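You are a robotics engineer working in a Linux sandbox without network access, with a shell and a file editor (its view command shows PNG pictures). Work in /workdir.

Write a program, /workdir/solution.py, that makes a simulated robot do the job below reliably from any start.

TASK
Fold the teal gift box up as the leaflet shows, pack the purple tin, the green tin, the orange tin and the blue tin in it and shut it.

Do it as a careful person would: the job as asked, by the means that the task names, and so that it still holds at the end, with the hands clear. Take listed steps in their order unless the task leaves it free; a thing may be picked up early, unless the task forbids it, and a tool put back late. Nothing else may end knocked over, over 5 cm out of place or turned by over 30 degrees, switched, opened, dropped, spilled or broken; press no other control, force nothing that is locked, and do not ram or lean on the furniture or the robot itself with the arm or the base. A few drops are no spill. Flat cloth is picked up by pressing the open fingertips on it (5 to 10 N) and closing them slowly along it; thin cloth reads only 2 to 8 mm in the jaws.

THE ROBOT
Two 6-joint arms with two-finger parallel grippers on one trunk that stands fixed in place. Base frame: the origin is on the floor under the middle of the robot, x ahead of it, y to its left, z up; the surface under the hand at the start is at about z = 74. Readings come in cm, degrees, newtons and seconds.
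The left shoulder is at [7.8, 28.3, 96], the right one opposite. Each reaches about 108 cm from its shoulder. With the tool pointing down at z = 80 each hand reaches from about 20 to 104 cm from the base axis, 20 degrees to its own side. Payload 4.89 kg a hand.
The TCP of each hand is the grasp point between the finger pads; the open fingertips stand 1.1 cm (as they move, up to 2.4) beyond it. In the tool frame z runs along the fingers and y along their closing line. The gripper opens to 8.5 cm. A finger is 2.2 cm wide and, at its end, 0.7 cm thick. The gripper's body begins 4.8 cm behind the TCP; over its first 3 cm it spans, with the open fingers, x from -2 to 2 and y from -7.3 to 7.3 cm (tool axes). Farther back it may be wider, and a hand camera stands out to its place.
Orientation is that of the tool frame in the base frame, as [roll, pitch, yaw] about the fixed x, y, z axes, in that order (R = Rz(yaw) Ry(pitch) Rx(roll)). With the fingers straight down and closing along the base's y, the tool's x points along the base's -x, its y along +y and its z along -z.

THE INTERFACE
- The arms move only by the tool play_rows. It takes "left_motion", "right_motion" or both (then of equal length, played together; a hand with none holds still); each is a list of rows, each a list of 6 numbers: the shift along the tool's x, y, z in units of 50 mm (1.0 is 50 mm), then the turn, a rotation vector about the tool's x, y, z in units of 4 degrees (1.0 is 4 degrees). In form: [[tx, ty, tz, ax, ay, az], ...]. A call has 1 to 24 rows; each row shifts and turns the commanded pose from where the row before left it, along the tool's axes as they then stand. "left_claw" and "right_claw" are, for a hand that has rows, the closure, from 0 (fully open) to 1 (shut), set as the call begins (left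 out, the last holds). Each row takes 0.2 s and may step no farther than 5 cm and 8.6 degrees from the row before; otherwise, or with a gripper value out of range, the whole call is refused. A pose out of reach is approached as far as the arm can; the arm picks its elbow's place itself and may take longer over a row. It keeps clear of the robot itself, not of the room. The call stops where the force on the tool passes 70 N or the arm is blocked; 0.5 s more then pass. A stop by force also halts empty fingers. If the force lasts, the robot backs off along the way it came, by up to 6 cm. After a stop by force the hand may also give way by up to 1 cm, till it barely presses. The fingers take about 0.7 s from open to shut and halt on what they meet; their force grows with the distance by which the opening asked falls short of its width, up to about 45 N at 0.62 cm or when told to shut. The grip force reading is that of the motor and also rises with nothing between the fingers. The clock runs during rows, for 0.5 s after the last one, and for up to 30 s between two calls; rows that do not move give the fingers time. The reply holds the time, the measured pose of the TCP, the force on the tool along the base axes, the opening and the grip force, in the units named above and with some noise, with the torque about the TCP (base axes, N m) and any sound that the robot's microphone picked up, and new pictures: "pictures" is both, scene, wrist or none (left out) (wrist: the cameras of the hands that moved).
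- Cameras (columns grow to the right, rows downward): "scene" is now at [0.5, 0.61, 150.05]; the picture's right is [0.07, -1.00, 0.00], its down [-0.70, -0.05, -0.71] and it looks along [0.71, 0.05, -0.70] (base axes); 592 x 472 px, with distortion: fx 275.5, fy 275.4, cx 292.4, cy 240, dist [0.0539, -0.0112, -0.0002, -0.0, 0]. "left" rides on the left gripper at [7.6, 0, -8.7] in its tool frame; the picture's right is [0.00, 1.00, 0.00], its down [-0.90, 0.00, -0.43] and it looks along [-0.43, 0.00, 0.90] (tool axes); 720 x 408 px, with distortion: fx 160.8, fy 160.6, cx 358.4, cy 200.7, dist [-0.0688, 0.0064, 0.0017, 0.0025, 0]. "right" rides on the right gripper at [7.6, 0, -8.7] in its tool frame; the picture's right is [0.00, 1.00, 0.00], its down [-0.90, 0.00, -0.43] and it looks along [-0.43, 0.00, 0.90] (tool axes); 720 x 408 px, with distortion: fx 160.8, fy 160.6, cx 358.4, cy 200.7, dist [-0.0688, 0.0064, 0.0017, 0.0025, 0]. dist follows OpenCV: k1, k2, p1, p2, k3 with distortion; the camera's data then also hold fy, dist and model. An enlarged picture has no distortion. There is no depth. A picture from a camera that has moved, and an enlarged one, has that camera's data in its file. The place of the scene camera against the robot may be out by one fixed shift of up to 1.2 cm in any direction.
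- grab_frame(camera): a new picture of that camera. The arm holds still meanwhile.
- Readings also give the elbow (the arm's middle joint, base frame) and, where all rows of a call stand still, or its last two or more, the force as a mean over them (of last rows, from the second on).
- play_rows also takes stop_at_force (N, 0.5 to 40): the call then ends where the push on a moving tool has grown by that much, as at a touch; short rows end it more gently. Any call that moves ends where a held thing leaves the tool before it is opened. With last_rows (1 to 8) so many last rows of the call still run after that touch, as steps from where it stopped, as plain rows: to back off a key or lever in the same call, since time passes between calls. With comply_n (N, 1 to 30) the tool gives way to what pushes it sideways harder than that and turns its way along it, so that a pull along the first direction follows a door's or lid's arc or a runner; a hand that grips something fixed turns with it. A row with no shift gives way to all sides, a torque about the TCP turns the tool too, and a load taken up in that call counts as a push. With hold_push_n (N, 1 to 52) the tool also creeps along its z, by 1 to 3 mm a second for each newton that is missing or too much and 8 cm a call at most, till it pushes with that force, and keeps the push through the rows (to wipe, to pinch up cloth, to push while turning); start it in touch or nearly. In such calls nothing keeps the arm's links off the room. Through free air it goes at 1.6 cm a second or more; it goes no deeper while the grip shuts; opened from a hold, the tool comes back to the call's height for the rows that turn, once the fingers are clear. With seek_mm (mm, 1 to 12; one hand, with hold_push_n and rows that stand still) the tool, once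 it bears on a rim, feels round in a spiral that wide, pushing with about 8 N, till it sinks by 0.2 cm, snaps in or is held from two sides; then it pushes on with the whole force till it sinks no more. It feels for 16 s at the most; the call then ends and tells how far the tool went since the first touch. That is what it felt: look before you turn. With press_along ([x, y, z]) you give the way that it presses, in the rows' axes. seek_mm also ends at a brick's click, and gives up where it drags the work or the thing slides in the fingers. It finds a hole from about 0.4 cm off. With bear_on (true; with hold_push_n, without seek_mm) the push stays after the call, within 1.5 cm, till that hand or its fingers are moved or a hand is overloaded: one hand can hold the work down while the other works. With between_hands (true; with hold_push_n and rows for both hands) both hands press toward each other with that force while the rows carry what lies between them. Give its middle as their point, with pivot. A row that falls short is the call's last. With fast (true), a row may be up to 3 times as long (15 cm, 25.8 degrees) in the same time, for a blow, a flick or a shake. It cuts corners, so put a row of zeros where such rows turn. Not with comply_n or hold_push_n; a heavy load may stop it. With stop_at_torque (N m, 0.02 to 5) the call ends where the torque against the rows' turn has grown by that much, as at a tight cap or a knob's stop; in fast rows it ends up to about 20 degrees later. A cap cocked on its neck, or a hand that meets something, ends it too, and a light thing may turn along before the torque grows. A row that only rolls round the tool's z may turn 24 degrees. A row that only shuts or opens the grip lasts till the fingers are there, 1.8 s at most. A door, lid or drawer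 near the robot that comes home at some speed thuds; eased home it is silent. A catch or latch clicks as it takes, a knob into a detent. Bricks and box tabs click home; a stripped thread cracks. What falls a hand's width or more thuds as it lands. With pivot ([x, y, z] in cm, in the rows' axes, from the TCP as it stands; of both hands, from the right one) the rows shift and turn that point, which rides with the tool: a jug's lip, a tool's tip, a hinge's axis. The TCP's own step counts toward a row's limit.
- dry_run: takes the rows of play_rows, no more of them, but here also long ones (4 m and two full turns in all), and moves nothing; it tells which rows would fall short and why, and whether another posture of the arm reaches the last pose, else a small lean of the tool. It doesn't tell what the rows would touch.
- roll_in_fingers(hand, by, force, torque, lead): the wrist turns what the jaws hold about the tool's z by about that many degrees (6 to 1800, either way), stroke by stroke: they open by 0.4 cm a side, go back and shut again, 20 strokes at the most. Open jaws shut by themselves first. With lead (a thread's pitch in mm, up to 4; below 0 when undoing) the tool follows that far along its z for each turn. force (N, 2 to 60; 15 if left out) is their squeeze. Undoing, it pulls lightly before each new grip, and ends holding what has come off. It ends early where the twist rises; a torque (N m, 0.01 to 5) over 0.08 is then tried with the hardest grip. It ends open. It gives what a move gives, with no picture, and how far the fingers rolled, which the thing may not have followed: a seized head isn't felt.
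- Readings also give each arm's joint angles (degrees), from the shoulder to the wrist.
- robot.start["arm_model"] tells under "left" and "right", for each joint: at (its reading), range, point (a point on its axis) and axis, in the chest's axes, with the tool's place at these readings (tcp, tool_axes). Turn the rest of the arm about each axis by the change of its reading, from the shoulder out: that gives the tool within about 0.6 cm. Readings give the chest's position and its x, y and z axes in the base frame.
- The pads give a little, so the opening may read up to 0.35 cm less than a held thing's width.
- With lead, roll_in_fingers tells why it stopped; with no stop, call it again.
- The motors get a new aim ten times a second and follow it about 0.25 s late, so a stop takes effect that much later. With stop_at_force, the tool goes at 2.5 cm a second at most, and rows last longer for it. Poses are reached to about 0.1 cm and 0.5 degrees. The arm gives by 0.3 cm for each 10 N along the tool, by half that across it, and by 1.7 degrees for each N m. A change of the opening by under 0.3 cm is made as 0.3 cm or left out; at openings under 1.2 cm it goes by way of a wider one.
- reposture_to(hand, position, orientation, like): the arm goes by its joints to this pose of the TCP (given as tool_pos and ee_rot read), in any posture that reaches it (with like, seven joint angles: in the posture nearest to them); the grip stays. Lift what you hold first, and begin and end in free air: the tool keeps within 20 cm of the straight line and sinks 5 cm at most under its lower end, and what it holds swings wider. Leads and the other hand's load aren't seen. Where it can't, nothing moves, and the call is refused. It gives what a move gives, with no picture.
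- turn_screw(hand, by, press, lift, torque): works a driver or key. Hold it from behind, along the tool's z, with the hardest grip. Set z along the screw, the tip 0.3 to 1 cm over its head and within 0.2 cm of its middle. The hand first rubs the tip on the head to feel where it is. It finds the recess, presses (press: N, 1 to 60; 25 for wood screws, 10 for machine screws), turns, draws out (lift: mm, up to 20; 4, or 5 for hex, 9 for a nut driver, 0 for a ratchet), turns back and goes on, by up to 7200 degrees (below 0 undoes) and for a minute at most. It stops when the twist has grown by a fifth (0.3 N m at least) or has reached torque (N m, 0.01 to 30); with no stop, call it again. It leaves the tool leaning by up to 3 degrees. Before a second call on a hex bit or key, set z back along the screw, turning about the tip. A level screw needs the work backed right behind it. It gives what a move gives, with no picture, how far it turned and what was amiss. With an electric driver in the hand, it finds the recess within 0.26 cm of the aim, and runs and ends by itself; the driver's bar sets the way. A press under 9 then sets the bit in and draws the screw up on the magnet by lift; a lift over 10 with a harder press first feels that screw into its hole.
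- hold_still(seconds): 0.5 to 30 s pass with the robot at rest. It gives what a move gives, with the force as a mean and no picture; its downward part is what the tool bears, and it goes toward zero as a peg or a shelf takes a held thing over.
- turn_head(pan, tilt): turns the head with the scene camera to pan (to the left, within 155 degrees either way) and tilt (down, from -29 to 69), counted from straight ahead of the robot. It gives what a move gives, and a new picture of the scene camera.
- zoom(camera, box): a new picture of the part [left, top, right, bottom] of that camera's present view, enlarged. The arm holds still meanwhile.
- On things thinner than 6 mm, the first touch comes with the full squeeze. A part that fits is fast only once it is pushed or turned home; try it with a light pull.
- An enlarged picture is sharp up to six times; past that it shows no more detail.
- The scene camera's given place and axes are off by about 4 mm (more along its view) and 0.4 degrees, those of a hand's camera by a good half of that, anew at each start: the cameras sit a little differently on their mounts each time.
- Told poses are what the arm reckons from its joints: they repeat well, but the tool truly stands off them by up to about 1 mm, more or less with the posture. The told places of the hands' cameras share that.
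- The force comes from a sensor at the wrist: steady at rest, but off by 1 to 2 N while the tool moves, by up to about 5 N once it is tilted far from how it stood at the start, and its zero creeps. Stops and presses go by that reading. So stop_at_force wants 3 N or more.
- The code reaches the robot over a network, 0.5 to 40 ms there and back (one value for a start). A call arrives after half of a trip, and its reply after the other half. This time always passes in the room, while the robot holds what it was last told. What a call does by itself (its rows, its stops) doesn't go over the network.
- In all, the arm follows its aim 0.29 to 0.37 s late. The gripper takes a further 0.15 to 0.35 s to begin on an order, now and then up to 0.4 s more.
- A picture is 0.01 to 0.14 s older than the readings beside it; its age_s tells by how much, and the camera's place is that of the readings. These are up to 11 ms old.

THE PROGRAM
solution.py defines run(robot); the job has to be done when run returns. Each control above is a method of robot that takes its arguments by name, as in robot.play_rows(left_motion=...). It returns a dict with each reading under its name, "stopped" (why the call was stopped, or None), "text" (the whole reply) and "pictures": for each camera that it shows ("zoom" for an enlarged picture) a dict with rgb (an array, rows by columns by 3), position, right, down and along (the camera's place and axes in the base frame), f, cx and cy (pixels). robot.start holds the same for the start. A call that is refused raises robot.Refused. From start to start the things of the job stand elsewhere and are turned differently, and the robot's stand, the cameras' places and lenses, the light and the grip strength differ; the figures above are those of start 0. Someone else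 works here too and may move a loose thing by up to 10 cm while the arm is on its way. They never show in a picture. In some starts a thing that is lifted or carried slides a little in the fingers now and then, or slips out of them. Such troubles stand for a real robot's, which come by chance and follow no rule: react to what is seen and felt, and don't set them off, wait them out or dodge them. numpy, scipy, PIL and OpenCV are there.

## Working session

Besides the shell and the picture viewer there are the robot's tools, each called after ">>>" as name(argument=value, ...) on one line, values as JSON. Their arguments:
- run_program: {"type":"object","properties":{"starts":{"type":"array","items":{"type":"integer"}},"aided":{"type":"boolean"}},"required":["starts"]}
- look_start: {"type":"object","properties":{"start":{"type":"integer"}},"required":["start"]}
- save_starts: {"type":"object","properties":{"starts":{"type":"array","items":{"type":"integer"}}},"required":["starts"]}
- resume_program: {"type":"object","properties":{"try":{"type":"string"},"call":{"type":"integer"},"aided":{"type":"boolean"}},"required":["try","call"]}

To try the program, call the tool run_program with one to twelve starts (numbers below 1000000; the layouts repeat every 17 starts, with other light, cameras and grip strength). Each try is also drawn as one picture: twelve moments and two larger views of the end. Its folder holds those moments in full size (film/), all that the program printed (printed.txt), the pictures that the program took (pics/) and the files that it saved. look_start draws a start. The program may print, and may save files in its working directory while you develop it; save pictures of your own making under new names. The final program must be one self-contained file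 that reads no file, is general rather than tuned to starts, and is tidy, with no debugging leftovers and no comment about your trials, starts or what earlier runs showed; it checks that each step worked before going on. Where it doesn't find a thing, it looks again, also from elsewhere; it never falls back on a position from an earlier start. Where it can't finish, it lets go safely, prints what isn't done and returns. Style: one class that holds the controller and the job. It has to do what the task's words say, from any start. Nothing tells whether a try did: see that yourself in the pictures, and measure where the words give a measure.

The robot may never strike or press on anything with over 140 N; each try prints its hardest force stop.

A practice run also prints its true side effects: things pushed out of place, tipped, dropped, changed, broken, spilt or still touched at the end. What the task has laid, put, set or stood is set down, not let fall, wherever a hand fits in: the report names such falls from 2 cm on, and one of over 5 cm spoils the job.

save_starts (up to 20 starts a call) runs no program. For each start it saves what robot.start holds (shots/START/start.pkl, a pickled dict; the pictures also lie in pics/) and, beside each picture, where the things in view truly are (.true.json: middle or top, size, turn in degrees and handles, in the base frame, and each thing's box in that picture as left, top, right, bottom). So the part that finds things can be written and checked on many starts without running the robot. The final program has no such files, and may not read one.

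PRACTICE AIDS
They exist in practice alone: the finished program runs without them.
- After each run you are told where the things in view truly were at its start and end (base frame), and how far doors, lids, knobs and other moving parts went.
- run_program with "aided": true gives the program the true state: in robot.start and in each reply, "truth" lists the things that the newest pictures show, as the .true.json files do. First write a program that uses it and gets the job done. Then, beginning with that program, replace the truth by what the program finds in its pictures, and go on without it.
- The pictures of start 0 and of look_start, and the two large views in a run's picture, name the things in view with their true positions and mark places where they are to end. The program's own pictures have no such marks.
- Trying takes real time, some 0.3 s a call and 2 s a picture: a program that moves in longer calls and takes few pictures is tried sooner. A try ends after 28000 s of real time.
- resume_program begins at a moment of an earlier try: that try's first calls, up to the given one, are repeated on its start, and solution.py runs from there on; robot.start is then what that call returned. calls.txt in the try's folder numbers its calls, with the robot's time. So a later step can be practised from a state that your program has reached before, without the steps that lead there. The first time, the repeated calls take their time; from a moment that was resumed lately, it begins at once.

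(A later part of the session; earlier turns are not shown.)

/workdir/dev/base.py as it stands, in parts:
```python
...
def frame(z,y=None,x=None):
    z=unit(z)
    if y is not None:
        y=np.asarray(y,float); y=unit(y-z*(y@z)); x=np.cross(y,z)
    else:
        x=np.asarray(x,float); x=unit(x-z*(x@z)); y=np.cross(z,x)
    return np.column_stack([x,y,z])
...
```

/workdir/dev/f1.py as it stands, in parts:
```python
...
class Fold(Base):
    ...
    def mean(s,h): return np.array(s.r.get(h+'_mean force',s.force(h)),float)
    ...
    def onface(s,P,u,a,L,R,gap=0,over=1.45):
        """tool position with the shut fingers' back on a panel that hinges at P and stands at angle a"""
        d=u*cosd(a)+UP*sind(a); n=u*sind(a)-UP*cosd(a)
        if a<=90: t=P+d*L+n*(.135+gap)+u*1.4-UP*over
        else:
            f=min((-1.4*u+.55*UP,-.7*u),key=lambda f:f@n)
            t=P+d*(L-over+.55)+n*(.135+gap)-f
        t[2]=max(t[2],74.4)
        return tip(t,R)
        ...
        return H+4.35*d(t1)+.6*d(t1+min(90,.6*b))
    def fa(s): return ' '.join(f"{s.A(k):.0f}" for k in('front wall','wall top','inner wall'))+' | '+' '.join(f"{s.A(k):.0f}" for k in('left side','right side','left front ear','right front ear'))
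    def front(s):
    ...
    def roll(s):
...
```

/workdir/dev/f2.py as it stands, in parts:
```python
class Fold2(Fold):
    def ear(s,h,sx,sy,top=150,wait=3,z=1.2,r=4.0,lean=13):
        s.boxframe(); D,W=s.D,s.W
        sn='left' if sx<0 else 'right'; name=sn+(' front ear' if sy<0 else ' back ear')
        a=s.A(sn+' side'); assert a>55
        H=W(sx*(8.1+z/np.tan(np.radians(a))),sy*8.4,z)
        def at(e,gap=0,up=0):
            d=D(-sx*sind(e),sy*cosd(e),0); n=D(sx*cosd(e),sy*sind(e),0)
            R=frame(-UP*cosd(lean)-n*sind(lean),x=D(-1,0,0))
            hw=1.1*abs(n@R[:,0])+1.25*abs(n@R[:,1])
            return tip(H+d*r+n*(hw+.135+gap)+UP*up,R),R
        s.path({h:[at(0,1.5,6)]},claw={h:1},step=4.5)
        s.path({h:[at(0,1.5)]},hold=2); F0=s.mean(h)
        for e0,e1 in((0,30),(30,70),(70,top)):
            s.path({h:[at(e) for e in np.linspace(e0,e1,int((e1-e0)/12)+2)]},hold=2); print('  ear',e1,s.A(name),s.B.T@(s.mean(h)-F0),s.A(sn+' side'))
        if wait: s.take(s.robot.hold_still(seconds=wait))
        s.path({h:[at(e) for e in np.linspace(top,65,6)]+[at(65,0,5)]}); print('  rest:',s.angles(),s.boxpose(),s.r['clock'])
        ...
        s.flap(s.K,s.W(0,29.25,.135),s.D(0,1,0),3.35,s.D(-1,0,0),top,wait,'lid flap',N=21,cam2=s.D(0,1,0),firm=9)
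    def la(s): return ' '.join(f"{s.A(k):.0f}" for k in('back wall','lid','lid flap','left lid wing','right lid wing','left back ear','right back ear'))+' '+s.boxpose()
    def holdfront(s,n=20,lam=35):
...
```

View /workdir/pics/data.png

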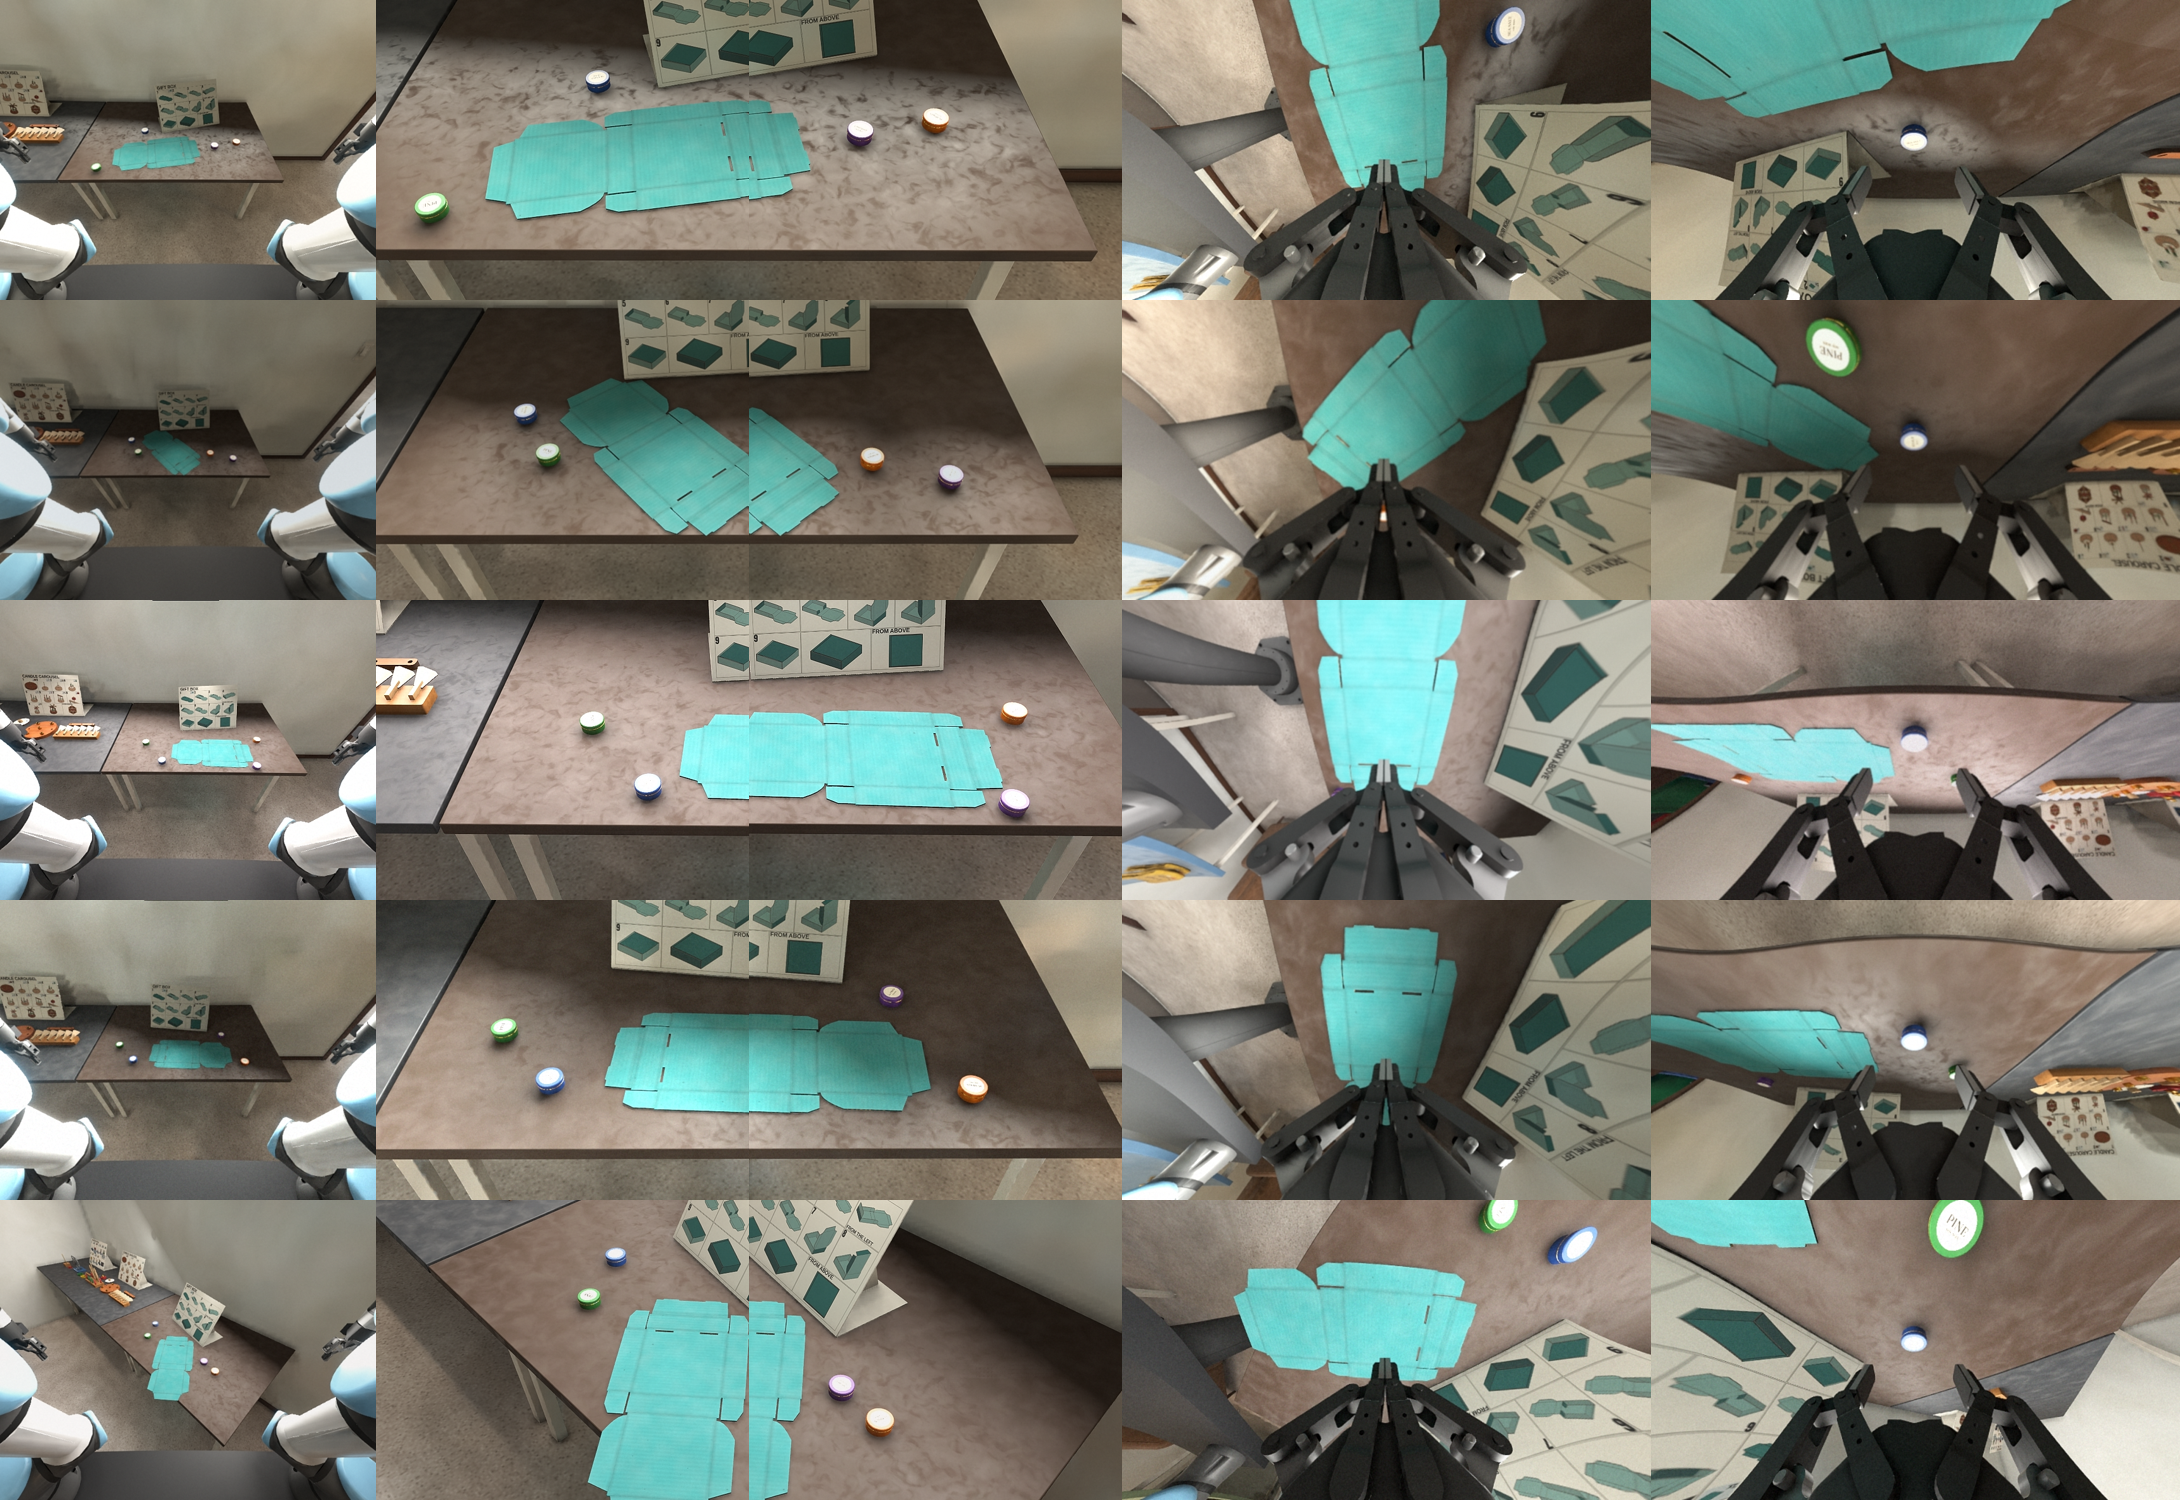

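```bash
cd /workdir; mkdir -p dev/old; cat > dev/p1.py <<'E'
"""Fold a mailer-style gift box from its flat blank, pack four tins in it and shut it.

Lengths are in cm, angles in degrees, forces in N. The box frame has its origin on the table
under the middle of the box's floor, y toward the lid, x across and away from the robot, z up.
"""
import re

import cv2
import numpy as np
from scipy.optimize import least_squares
from scipy.spatial.transform import Rotation

HANDS = ('left', 'right')
UP = np.array([0.0, 0.0, 1.0])
FULL_OPENING = 8.53

CARD = 0.27
TIN_RADIUS, TIN_HEIGHT = 2.3, 2.2
TIN_HUES = {'purple': 280, 'green': 115, 'orange': 27, 'blue': 218}
NEAR, FAR = -1, 1
SIDE_NAMES = {NEAR: 'near', FAR: 'far'}


def blank_panels():
    """name -> (parent, point on the hinge, way out from the hinge, outline) in the flat blank."""
    def across(y0, half0, y1, half1):
        return [(-half0, y0), (half0, y0), (half1, y1), (-half1, y1)]

    panels = {
        'floor': (None, (0, 0), (0, 1), across(-8.65, 8.1, 8.65, 8.1)),
        'front wall': ('floor', (0, -8.65), (0, -1), across(-8.65, 8.3, -13.0, 8.3)),
        'wall top': ('front wall', (0, -13.0), (0, -1), across(-13.0, 7.9, -13.6, 7.9)),
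        'inner wall': ('wall top', (0, -13.6), (0, -1), across(-13.6, 7.9, -17.8, 7.6)),
        'back wall': ('floor', (0, 8.65), (0, 1), across(8.65, 8.2, 13.0, 8.2)),
        'lid': ('back wall', (0, 13.0), (0, 1), across(13.0, 7.75, 29.25, 7.75)),
        'flap': ('lid', (0, 29.25), (0, 1), across(29.25, 7.2, 32.6, 6.1)),
    }
    outlines = {
        'side': [(8.1, -8.4), (12.45, -8.4), (12.45, 8.4), (8.1, 8.4)],
        'front ear': [(8.45, -8.4), (8.45, -13.9), (11.3, -13.9), (12.3, -11.95), (12.3, -8.4)],
        'back ear': [(8.45, 8.4), (12.3, 8.4), (12.3, 11.4), (11.2, 13.4), (8.45, 13.4)],
        'wing': [(7.75, 13.7), (9.6, 14.5), (10.8, 15.8), (11.25, 17.3), (11.25, 27.1), (7.75, 28.4)],
    }
    for s, word in SIDE_NAMES.items():
        for part, parent, hinge, out in (('side', 'floor', (8.1 * s, 0), (s, 0)),
                                         ('front ear', f'{word} side', (0, -8.4), (0, -1)),
                                         ('back ear', f'{word} side', (0, 8.4), (0, 1)),
                                         ('wing', 'lid', (7.75 * s, 0), (s, 0))):
            panels[f'{word} {part}'] = (parent, hinge, out, [(s * x, y) for x, y in outlines[part]])
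    return panels


def outline_samples(name, spacing=0.5):
    """Points along a panel's outline, their outward normals, and whether each lies on a cut edge."""
    corners = np.array(PANELS[name][3], float)
    hinges = [p[1:3] for key, p in PANELS.items() if p[0] and name in (key, p[0])]
    points, normals, cut = [], [], []
    for a, b in zip(corners, np.roll(corners, -1, axis=0)):
        length = np.linalg.norm(b - a)
        normal = np.array([b[1] - a[1], a[0] - b[0]]) / length
        normal *= np.sign(normal @ (a - corners.mean(axis=0)))
        creased = any(abs((a - at) @ out) + abs((b - at) @ out) < 0.01 for at, out in hinges)
        count = max(1, int(length / spacing))
        for share in (np.arange(count) + 0.5) / count:
            points.append([*(a + share * (b - a)), 0])
            normals.append([*normal, 0])
            cut.append(not creased)
    return np.array(points), np.array(normals), np.array(cut)


PANELS = blank_panels()
SAMPLES = {name: outline_samples(name) for name in PANELS}


def sin(degrees):
    return np.sin(np.radians(degrees))


def cos(degrees):
    return np.cos(np.radians(degrees))


def unit(vector):
    return np.asarray(vector, float) / np.linalg.norm(vector)


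def level(heading):
    """The level direction that many degrees left of straight ahead."""
    return np.array([cos(heading), sin(heading), 0.0])


def heading_of(vector):
    return float(np.degrees(np.arctan2(vector[1], vector[0])))


def wrap(degrees):
    return (degrees + 180) % 360 - 180


def turned(vector):
    """The matrix of a rotation vector in degrees."""
    return cv2.Rodrigues(np.radians(np.asarray(vector, float)))[0]


def tool_axes(along, camera_side):
    """The tool's axes for fingers that point `along`, with the hand camera toward `camera_side`."""
    z = unit(along)
    x = unit(camera_side - z * (z @ camera_side))
    return np.column_stack([x, np.cross(z, x), z])


def finger_reach(opening):
    """How far the fingertips stand beyond the TCP."""
    return float(np.interp(opening, [0, 2.12, 4.23, 6.44, 8.53], [2.36, 2.38, 2.19, 1.77, 1.1]))


def place_panels(pose, folds, table, mirror):
    """name -> (matrix, offset) that take a panel's points in the flat blank to the base frame."""
    lid_way = level(pose[2])
    axes = np.column_stack([mirror * np.cross(lid_way, UP), lid_way, UP])
    placed = {'floor': (axes, np.array([pose[0], pose[1], table + CARD / 2]))}
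    for name, (parent, hinge, out, _) in PANELS.items():
        if parent:
            matrix, offset = placed[parent]
            fold = turned(np.array([out[1], -out[0], 0]) * folds[name])
            hinge = np.array([*hinge, 0])
            placed[name] = (matrix @ fold, offset + matrix @ (hinge - fold @ hinge))
    return placed


def project(view, points):
    """The pixels at which a picture shows points of the base frame."""
    seen = (np.asarray(points, float) - view['position']) @ view['axes'].T
    depth = np.maximum(seen[..., 2], 0.2 * np.linalg.norm(seen, axis=-1))
    x, y = seen[..., 0] / depth, seen[..., 1] / depth
    k1, k2, p1, p2, k3 = view.get('dist', (0, 0, 0, 0, 0))
    r2 = x * x + y * y
    gain = 1 + r2 * (k1 + r2 * (k2 + r2 * k3))
    u = x * gain + 2 * p1 * x * y + p2 * (r2 + 2 * x * x)
    v = y * gain + 2 * p2 * x * y + p1 * (r2 + 2 * y * y)
    return np.stack([view['cx'] + view['f'] * u, view['cy'] + view.get('fy', view['f']) * v], axis=-1)


def sample(image, pixels):
    pixels = pixels.astype(np.float32)
    return cv2.remap(image, pixels[..., 0], pixels[..., 1], cv2.INTER_LINEAR, borderValue=0)


def plane_grid(middle, half, height, cell):
    """Base-frame points of a level grid; rows go along x and columns along y."""
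    steps = np.arange(-half, half + cell / 2, cell)
    x, y = np.meshgrid(middle[0] + steps, middle[1] + steps, indexing='ij')
    return np.stack([x, y, np.full_like(x, height)], axis=-1)


def teal_mask(rgb):
    red, green, blue = np.moveaxis(rgb.astype(np.float32), -1, 0)
    return (green - red > 0.18 * (green + red + 20)) & (blue > 0.7 * green) & (blue < 1.3 * green)


def covered(placed, eye, points, but, ahead_only):
    """Which sight lines from the eye to the points meet a panel (ahead of the point, if so asked)."""
    hit = np.zeros(len(points), bool)
    for name, (matrix, offset) in placed.items():
        start, rays = (eye - offset) @ matrix, (points - eye) @ matrix
        share = -start[2] / np.where(abs(rays[:, 2]) < 1e-9, 1e-9, rays[:, 2])
        edge, normals, _ = SAMPLES[name]
        beyond = ((start + share[:, None] * rays) @ normals.T - (edge * normals).sum(axis=1)).max(axis=1)
        inside = (beyond < 0.08) & (but != name)
        hit |= inside & (share < 1) if ahead_only else inside
    return hit


def expected_edges(view, placed):
    """The outline points at which a picture should pass from teal to something else."""
    eye = view['position']
    names, flat, rims, insides, outsides, tan = [], [], [], [], [], []
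    for name, (matrix, offset) in placed.items():
        points, normals, cut = SAMPLES[name]
        facing = (eye - offset) @ matrix[:, 2]
        face = points + [0, 0, np.sign(facing) * CARD / 2]
        rim, outward = face @ matrix.T + offset, normals @ matrix.T
        to_eye = (eye - rim) / np.linalg.norm(eye - rim, axis=1)[:, None]
        slant = abs(to_eye @ matrix[:, 2])
        keep = slant > 0.2
        names += [name] * keep.sum()
        flat.append(face[keep])
        rims.append(rim[keep])
        insides.append((rim - 0.4 * outward)[keep])
        outsides.append((rim + 0.45 * outward)[keep])
        tan.append((cut & ((outward * to_eye).sum(axis=1) > 0.45) & (outward[:, 2] > 0.3))[keep])
    names = np.array(names)
    flat, rims, insides, outsides, tan = map(np.concatenate, (flat, rims, insides, outsides, tan))
    keep = ~covered(placed, eye, insides, names, True) & ~covered(placed, eye, outsides, names, True)
    keep &= tan | ~covered(placed, eye, outsides, names, False)
    pixels = project(view, rims)
    keep &= (pixels > 4).all(axis=1) & (pixels < np.array(view['rgb'].shape[1::-1]) - 5).all(axis=1)
    names, flat, rims, outsides, pixels = names[keep], flat[keep], rims[keep], outsides[keep], pixels[keep]
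    faces = np.array([placed[name][0][:, 2] for name in names]).reshape(-1, 3)
    along = project(view, rims + np.cross(faces, outsides - rims)) - pixels
    normals = along[:, ::-1] * [1, -1] / np.linalg.norm(along, axis=1)[:, None]
    normals *= np.sign(((project(view, outsides) - pixels) * normals).sum(axis=1))[:, None]
    pixel_size = np.linalg.norm(rims - eye, axis=1) / view['f']
    return {'names': names, 'flat': flat, 'pixels': pixels, 'normals': normals, 'size': pixel_size}


def find_edges(view, edges, reach):
    """For each expected edge, how many pixels out the teal really ends (NaN: not within reach)."""
    if not len(edges['names']):
        return np.zeros(0)
    limit = np.maximum(reach / edges['size'], 1.5)[:, None]
    steps = np.arange(-int(limit.max()) - 4, int(limit.max()) + 5)
    strips = sample(view['rgb'], edges['pixels'][:, None] + edges['normals'][:, None] * steps[:, None])
    red, green = strips[..., 0].astype(float), strips[..., 1].astype(float)
    teal, light = green - red, green + red + 20
    fall = teal[:, 1:-3] - teal[:, 3:-1]
    steps = steps[2:-2]
    score = fall / light[:, :-4] * (teal[:, :-4] > 0.17 * light[:, :-4])
    score *= np.minimum(teal[:, 3:-1] / light[:, 3:-1], teal[:, 4:] / light[:, 4:]) < 0.6 * teal[:, :-4] / light[:, :-4]
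    peak = (fall >= np.roll(fall, 1, axis=1)) & (fall > np.roll(fall, -1, axis=1)) & (abs(steps) <= limit)
    best = (score * peak * (1 - 0.5 * abs(steps) / limit)).argmax(axis=1).clip(1, len(steps) - 2)
    rows = np.arange(len(best))
    before, at, after = (fall[rows, best + k] for k in (-1, 0, 1))
    shift = np.clip(0.5 * (after - before) / np.maximum(2 * at - before - after, 1e-6), -0.5, 0.5)
    return np.where((score * peak)[rows, best] > 0.08, steps[best] + shift, np.nan)


def fit_edges(scenes, spread, reaches=(1.0, 0.6, 0.35, 0.35)):
    """The change of some unknowns that best lays the box's outline on the pictures.

    scenes(change) gives a list of (picture, placed panels); spread is the likely size of each change.
    """
    spread = np.asarray(spread, float)
    change = np.zeros(len(spread))
    for reach in reaches:
        matches = []
        for view, placed in scenes(change):
            edges = expected_edges(view, placed)
            out = find_edges(view, edges, reach)
            edges['pixels'] = edges['pixels'] + edges['normals'] * out[:, None]
            matches.append({key: value[np.isfinite(out)] for key, value in edges.items()})

        def misfit(trial):
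            errors = [trial / spread * 0.15]
            for (view, placed), match in zip(scenes(trial), matches):
                points = np.zeros_like(match['flat'])
                for name, (matrix, offset) in placed.items():
                    own = match['names'] == name
                    points[own] = match['flat'][own] @ matrix.T + offset
                off = ((project(view, points) - match['pixels']) * match['normals']).sum(axis=1)
                errors.append(off * match['size'])
            return np.concatenate(errors)

        change = least_squares(misfit, change, loss='cauchy', f_scale=reach / 3, x_scale=spread,
                               diff_step=None, max_nfev=8).x
    return change


def edge_support(view, placed, names=None):
    """The share of the expected edges (of some panels, or all) that a picture really shows."""
    edges = expected_edges(view, placed)
    found = np.isfinite(find_edges(view, edges, 0.22))
    if names:
        found = found[np.isin(edges['names'], names)]
    return found.sum() / (len(found) + 4)


def match_silhouette(view, folds, table, mirror, middle, half, headings):
    """The rough pose [x, y, heading] at which the box best covers the teal in a picture."""
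    cell, size = 0.5, 42
    grid = plane_grid(middle, half + size, table + CARD, cell)
    teal = sample(teal_mask(view['rgb']).astype(np.float32), project(view, grid))
    eye, span = view['position'], int(2 * size / cell) + 1
    best = (-np.inf, None)
    for heading in headings:
        shape = np.zeros((span, span), np.uint8)
        for name, (matrix, offset) in place_panels([*middle[:2], heading], folds, table, mirror).items():
            corners = np.pad(np.array(PANELS[name][3]), ((0, 0), (0, 1))) @ matrix.T + offset
            shadow = eye + (corners - eye) * ((table + CARD - eye[2]) / (corners[:, 2] - eye[2]))[:, None]
            cells = (shadow[:, :2] - middle[:2] + size) / cell
            cv2.fillPoly(shape, [np.round(cells[:, ::-1] * 16).astype(np.int32)], 1, shift=4)
        template = 3.0 * shape - 2.0 * cv2.dilate(shape, np.ones((9, 9), np.uint8))
        scores = cv2.matchTemplate(teal, template.astype(np.float32), cv2.TM_CCORR) / shape.sum()
        row, column = np.unravel_index(scores.argmax(), scores.shape)
        if scores.max() > best[0]:
            best = (scores.max(), [middle[0] - half + row * cell, middle[1] - half + column * cell, heading])
    return np.array(best[1]), best[0]
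E
cat > dev/t1.py <<'E'
import pickle,glob,time,sys
exec(open('/workdir/dev/p1.py').read())
np.set_printoptions(precision=2,floatmode='fixed',suppress=True,linewidth=200)
def V(p):
    v=dict(p); v['position']=np.array(p['position'],float); v['axes']=np.array([p['right'],p['down'],p['along']],float); return v
def data():
    for f in sorted(glob.glob('/workdir/runs/0[45][09]_start*/data.pkl'),key=lambda f:int(f.split('start')[1].split('/')[0])):
        d=pickle.load(open(f,'rb')); T=d['truth']
        w=np.array(T['lid flap']['centre'])-T['inner wall']['centre'] if 'lid flap' in T and 'inner wall' in T else level(T['teal gift box']['yaw']+90)
        d['pose']=np.array([*T['teal gift box']['centre'][:2],heading_of(w)]); d['n']=int(f.split('start')[1].split('/')[0])
        yield d
flat={k:0. for k in PANELS}
E
cat > dev/t2.py <<'E'
exec(open('/workdir/dev/t1.py').read())
res={}
for d in data():
    t=time.time()
    pose,sc=match_silhouette(V(d['scene']),flat,74,1,np.array([75.,0]),35,np.arange(0,360,4)); t1=time.time()-t
    out=f"{d['n']} coarse {wrap(pose-d['pose'])} {sc:.2f} {t1:.1f}s"
    P=[]
    for k in('blank','hand1','hand-1'):
        v=V(d[k]); t=time.time()
        def sc(c): 
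            return [({**v,'position':v['position']+UP*c[3]},place_panels(pose+c[:3],flat,74,1))]
        c=fit_edges(sc,[3,3,6,1],(2,1,.6,.35,.35)); P.append(wrap(pose+c[:3]-d['pose']))
        v2,pl=sc(c)[0]
        out+=f" | {P[-1]} {c[3]:.2f} s{edge_support(v2,pl):.2f}"
        if k=='blank':
            e=expected_edges(v2,pl); o=find_edges(v2,e,.5)
            for nm,f,x,s in zip(e['names'],e['flat'],o,e['size']): res.setdefault((nm.replace('near ','').replace('far ',''),round(abs(f[0]),1),round(f[1],1)),[]).append(x*s)
    print(out,'mean',(P[1]+P[2])/2,f'{time.time()-t:.1f}s')
last=None
for k in sorted(res):
    if k[0]!=last: print('\n'+k[0],end=': '); last=k[0]
    print(f"({k[1]},{k[2]}){np.nanmedian(res[k]):+.2f}",end=' ')
E
python3 dev/t2.py 2>&1 | grep -v Warn
```

```text
  print(f"({k[1]},{k[2]}){np.nanmedian(res[k]):+.2f}",end=' ')
0 coarse [1.10 1.70 0.76] 0.94 0.3s | [ 0.17  1.54 -0.04] -0.80 s0.91 | [-0.22  0.42 -0.09] -0.17 s0.75 | [ 0.19 -0.11 -0.13] -0.14 s0.65 mean [-0.02  0.16 -0.11] 0.1s
1 coarse [ 0.90 -0.30 -2.00] 0.92 0.3s | [ 0.58 -0.09  0.09] -0.51 s0.91 | [0.05 0.07 0.06] -0.32 s0.59 | [-0.13  0.25  0.10] -0.30 s0.67 mean [-0.04  0.16  0.08] 0.1s
2 coarse [-0.50 -0.20  0.00] 0.95 0.3s | [-1.88 -0.37 -0.50] -0.97 s0.92 | [-0.03  0.40 -0.27] -0.57 s0.77 | [ 0.08 -0.29 -0.30] -0.64 s0.65 mean [ 0.02  0.06 -0.29] 0.1s
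4 coarse [ 0.70  0.70 -0.78] 0.92 0.2s | [ 0.10  0.49 -0.18] -0.35 s0.87 | [-0.47  0.15  0.21] 0.23 s0.74 | [ 0.39 -0.06  0.25] 0.22 s0.55 mean [-0.04  0.05  0.23] 0.1s
5 coarse [ 0.50 -0.20  1.08] 0.92 0.3s | [-0.20 -0.54  0.16] -0.41 s0.90 | [ 0.12  0.30 -0.09] 0.15 s0.73 | [-0.02 -0.20 -0.05] 0.19 s0.65 mean [ 0.05  0.05 -0.07] 0.1s
6 coarse [-0.90  0.00  2.00] 0.89 0.3s | [-0.69 -0.35  0.14] 0.59 s0.91 | [ 0.03 -0.09 -0.41] -0.07 s0.73 | [-0.12 -0.08 -0.44] -0.08 s0.62 mean [-0.05 -0.09 -0.42] 0.1s
7 coarse [ 1.40  0.90 -2.00] 0.93 0.3s | [ 0.44  0.47 -0.25] -0.71 s0.91 | [-0.30  0.41 -0.28] -0.20 s0.81 | [ 0.29 -0.12 -0.36] -0.19 s0.68 mean [-0.01  0.14 -0.32] 0.1s
8 coarse [0.80 0.40 0.00] 0.91 0.2s | [ 0.01  0.49 -1.52] -0.31 s0.94 | [-0.18  0.24 -0.53] -0.42 s0.78 | [ 0.02 -0.03 -0.56] -0.44 s0.66 mean [-0.08  0.10 -0.55] 0.1s
9 coarse [0.20 0.20 1.99] 0.88 0.3s | [ 0.16  0.22 -0.13] 0.05 s0.88 | [-0.13  0.07 -0.12] 0.06 s0.61 | [ 0.10 -0.07 -0.04] 0.04 s0.74 mean [-0.01  0.00 -0.08] 0.1s
11 coarse [ 0.50 -0.50 -0.48] 0.94 0.2s | [ 0.07 -0.56  0.33] -0.57 s0.91 | [ 0.07  0.15 -0.06] 0.07 s0.70 | [-0.08 -0.07 -0.08] 0.03 s0.60 mean [-0.00  0.04 -0.07] 0.1s
12 coarse [-0.40 -0.90 -0.28] 0.90 0.2s | [-0.03 -0.88 -0.38] 0.28 s0.89 | [-0.08  0.31 -0.15] -0.35 s0.77 | [ 0.27 -0.27 -0.11] -0.34 s0.61 mean [ 0.10  0.02 -0.13] 0.1s
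14 coarse [0.30 0.20 0.70] 0.94 0.3s | [-0.05 -0.13  0.11] -0.07 s0.90 | [ 0.07  0.06 -0.13] 0.33 s0.59 | [-0.02  0.19 -0.14] 0.34 s0.75 mean [ 0.03  0.12 -0.14] 0.1s
15 coarse [ 0.40 -0.30  1.28] 0.57 0.3s | [ 0.72 -0.31 -0.40] 0.46 s0.52 | [-0.37  0.10 -0.31] -0.28 s0.76 | [ 0.31 -0.10 -0.40] -0.23 s0.64 mean [-0.03 -0.00 -0.35] 0.1s
16 coarse [2.00 0.80 0.00] 0.93 0.3s | [ 0.60  0.54 -0.25] -1.61 s0.89 | [-0.30  0.10 -0.36] 0.36 s0.85 | [ 0.29  0.11 -0.36] 0.42 s0.86 mean [-0.00  0.11 -0.36] 0.1s

back ear: (8.4,13.2)-0.02 (8.7,13.4)-0.11 (9.3,13.4)-0.09 (9.8,13.4)-0.09 (10.4,13.4)-0.09 (10.9,13.4)-0.10 (11.3,13.2)-0.04 (11.6,12.6)-0.04 (11.9,12.2)-0.04 (12.2,11.6)-0.07 (12.3,8.6)-0.03 (12.3,9.2)-0.03 (12.3,9.6)-0.03 (12.3,10.2)-0.04 (12.3,10.6)-0.04 (12.3,11.2)-0.04 
back wall: (7.9,13.0)-0.03 
flap: (0.3,32.6)+0.04 (0.8,32.6)+0.04 (1.3,32.6)+0.03 (1.8,32.6)+0.04 (2.3,32.6)+0.03 (2.8,32.6)+0.03 (3.3,32.6)+0.03 (3.8,32.6)+0.03 (4.3,32.6)+0.04 (4.8,32.6)+0.04 (5.3,32.6)+0.04 (5.8,32.6)+0.02 (6.2,32.4)-0.02 (6.3,31.9)-0.02 (6.5,31.4)-0.01 (6.6,30.9)-0.01 (6.8,30.4)-0.00 (7.0,30.0)+0.01 (7.1,29.5)+0.01 
front ear: (8.4,-13.6)-0.01 (8.4,-13.2)-0.05 (8.7,-13.9)+0.04 (9.3,-13.9)+0.05 (9.9,-13.9)+0.04 (10.4,-13.9)+0.05 (11.0,-13.9)+0.04 (11.4,-13.7)-0.03 (11.7,-13.2)-0.03 (11.9,-12.7)-0.03 (12.2,-12.2)-0.04 (12.3,-11.7)-0.03 (12.3,-11.2)-0.05 (12.3,-10.7)-0.04 (12.3,-10.2)-0.04 (12.3,-9.7)-0.04 (12.3,-9.2)-0.03 (12.3,-8.7)-0.02 
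front wall: (8.0,-13.0)+0.07 
inner wall: (0.3,-17.8)-0.02 (0.8,-17.8)-0.03 (1.3,-17.8)-0.02 (1.8,-17.8)-0.02 (2.3,-17.8)-0.02 (2.8,-17.8)+0.10 (3.3,-17.8)+0.25 (3.8,-17.8)+0.25 (4.3,-17.8)+0.24 (4.8,-17.8)+0.24 (5.3,-17.8)+0.24 (5.8,-17.8)+0.23 (6.3,-17.8)+0.00 (6.8,-17.8)-0.02 (7.3,-17.8)-0.02 (7.6,-17.5)-0.02 (7.7,-17.0)-0.02 (7.7,-16.5)-0.01 (7.7,-16.0)-0.01 (7.8,-15.4)-0.01 (7.8,-14.9)-0.01 (7.8,-14.4)-0.01 (7.9,-13.9)-0.02 
lid: (7.0,29.2)+0.16 (7.5,29.2)-0.00 (7.8,13.3)+0.02 (7.8,13.8)+nan (7.8,28.5)+0.09 (7.8,29.0)+0.02 
side: (8.4,8.4)+nan (12.4,-8.1)-0.02 (12.4,-7.6)-0.01 (12.4,-7.1)-0.01 (12.4,-6.6)-0.01 (12.4,-6.1)-0.00 (12.4,-5.6)-0.01 (12.4,-5.1)-0.00 (12.4,-4.6)-0.01 (12.4,-4.1)-0.02 (12.4,-3.6)-0.01 (12.4,-3.1)+0.00 (12.4,-2.5)-0.01 (12.4,-2.0)-0.01 (12.4,-1.5)-0.01 (12.4,-1.0)-0.01 (12.4,-0.5)-0.01 (12.4,0.0)-0.01 (12.4,0.5)-0.01 (12.4,1.0)-0.01 (12.4,1.5)-0.01 (12.4,2.0)-0.01 (12.4,2.5)-0.01 (12.4,3.1)-0.02 (12.4,3.6)-0.01 (12.4,4.1)-0.01 (12.4,4.6)-0.01 (12.4,5.1)-0.01 (12.4,5.6)-0.01 (12.4,6.1)-0.01 (12.4,6.6)-0.01 (12.4,7.1)-0.01 (12.4,7.6)-0.00 (12.4,8.1)-0.02 
wall top: (7.9,-13.3)-0.02 
wing: (8.0,13.8)+0.19 (8.0,28.3)+0.11 (8.4,14.0)+0.21 (8.5,28.1)+0.09 (8.9,14.2)+0.13 (9.0,27.9)+0.08 (9.4,14.4)-0.02 (9.5,27.8)+0.06 (9.8,14.7)-0.11 (10.0,27.6)+0.05 (10.2,15.2)-0.16 (10.5,27.4)+0.03 (10.6,15.6)-0.24 (10.9,16.0)-0.23 (11.0,16.6)-0.16 (11.0,27.2)+0.01 (11.2,17.0)-0.11 (11.2,17.6)-0.05 (11.2,18.1)-0.04 (11.2,18.6)-0.04 (11.2,19.1)-0.05 (11.2,19.6)-0.06 (11.2,20.1)-0.05 (11.2,20.7)-0.05 (11.2,21.2)-0.04 (11.2,21.7)-0.05 (11.2,22.2)-0.04 (11.2,22.7)-0.05 (11.2,23.2)-0.05 (11.2,23.7)-0.04 (11.2,24.3)-0.05 (11.2,24.8)-0.06 (11.2,25.3)-0.05 (11.2,25.8)-0.05 (11.2,26.3)-0.05 (11.2,26.8)-0.05 
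```

```bash
cd /workdir; cat > dev/t3.py <<'E'
exec(open('/workdir/dev/t1.py').read())
from PIL import Image
for d in data():
    out=str(d['n'])
    for k in('blank','hand1'):
        v=V(d[k]); pl=place_panels(d['pose'],flat,74,1); M,o=pl['floor']
        g=np.array([[x,y,0] for x in np.linspace(-6,6,7) for y in np.linspace(-5,27,17)])@M.T+o
        c=sample(v['rgb'],project(v,g)[None])[0].astype(float); t=(c[:,1]-c[:,0])/(c[:,1]+c[:,0]+20)
        out+=f" {np.median(c,0).astype(int)} maxR {c[:,0].max():.0f} t {np.percentile(t,5):.2f}"
    print(out)
    if d['n']==15: Image.fromarray(np.hstack([d['blank']['rgb'],d['L']['rgb'][:476],d['R']['rgb']])).save('/workdir/pics/a.png')
E
python3 dev/t3.py
```

```text
0 [103 198 187] maxR 120 t 0.26 [104 196 182] maxR 130 t 0.00
1 [116 210 197] maxR 143 t 0.24 [158 255 254] maxR 190 t 0.00
2 [ 90 181 183] maxR 111 t 0.29 [110 211 214] maxR 135 t 0.00
4 [134 238 225] maxR 153 t 0.23 [117 224 219] maxR 134 t 0.00
5 [ 99 176 168] maxR 113 t 0.23 [131 227 224] maxR 154 t 0.00
6 [128 225 206] maxR 142 t 0.24 [128 219 203] maxR 146 t 0.00
7 [ 71 137 127] maxR 109 t 0.26 [ 68 126 115] maxR 116 t 0.25
8 [120 213 203] maxR 134 t 0.24 [116 221 218] maxR 137 t 0.00
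9 [118 200 179] maxR 142 t 0.22 [105 183 168] maxR 130 t -0.03
11 [117 216 205] maxR 130 t 0.26 [117 220 219] maxR 138 t 0.00
12 [131 237 234] maxR 146 t 0.25 [141 245 247] maxR 159 t 0.00
14 [ 83 159 151] maxR 145 t 0.27 [ 60 114 107] maxR 118 t 0.01
15 [163 254 254] maxR 183 t 0.18 [136 229 222] maxR 157 t 0.13
16 [111 207 203] maxR 126 t 0.26 [116 217 213] maxR 131 t 0.26
```

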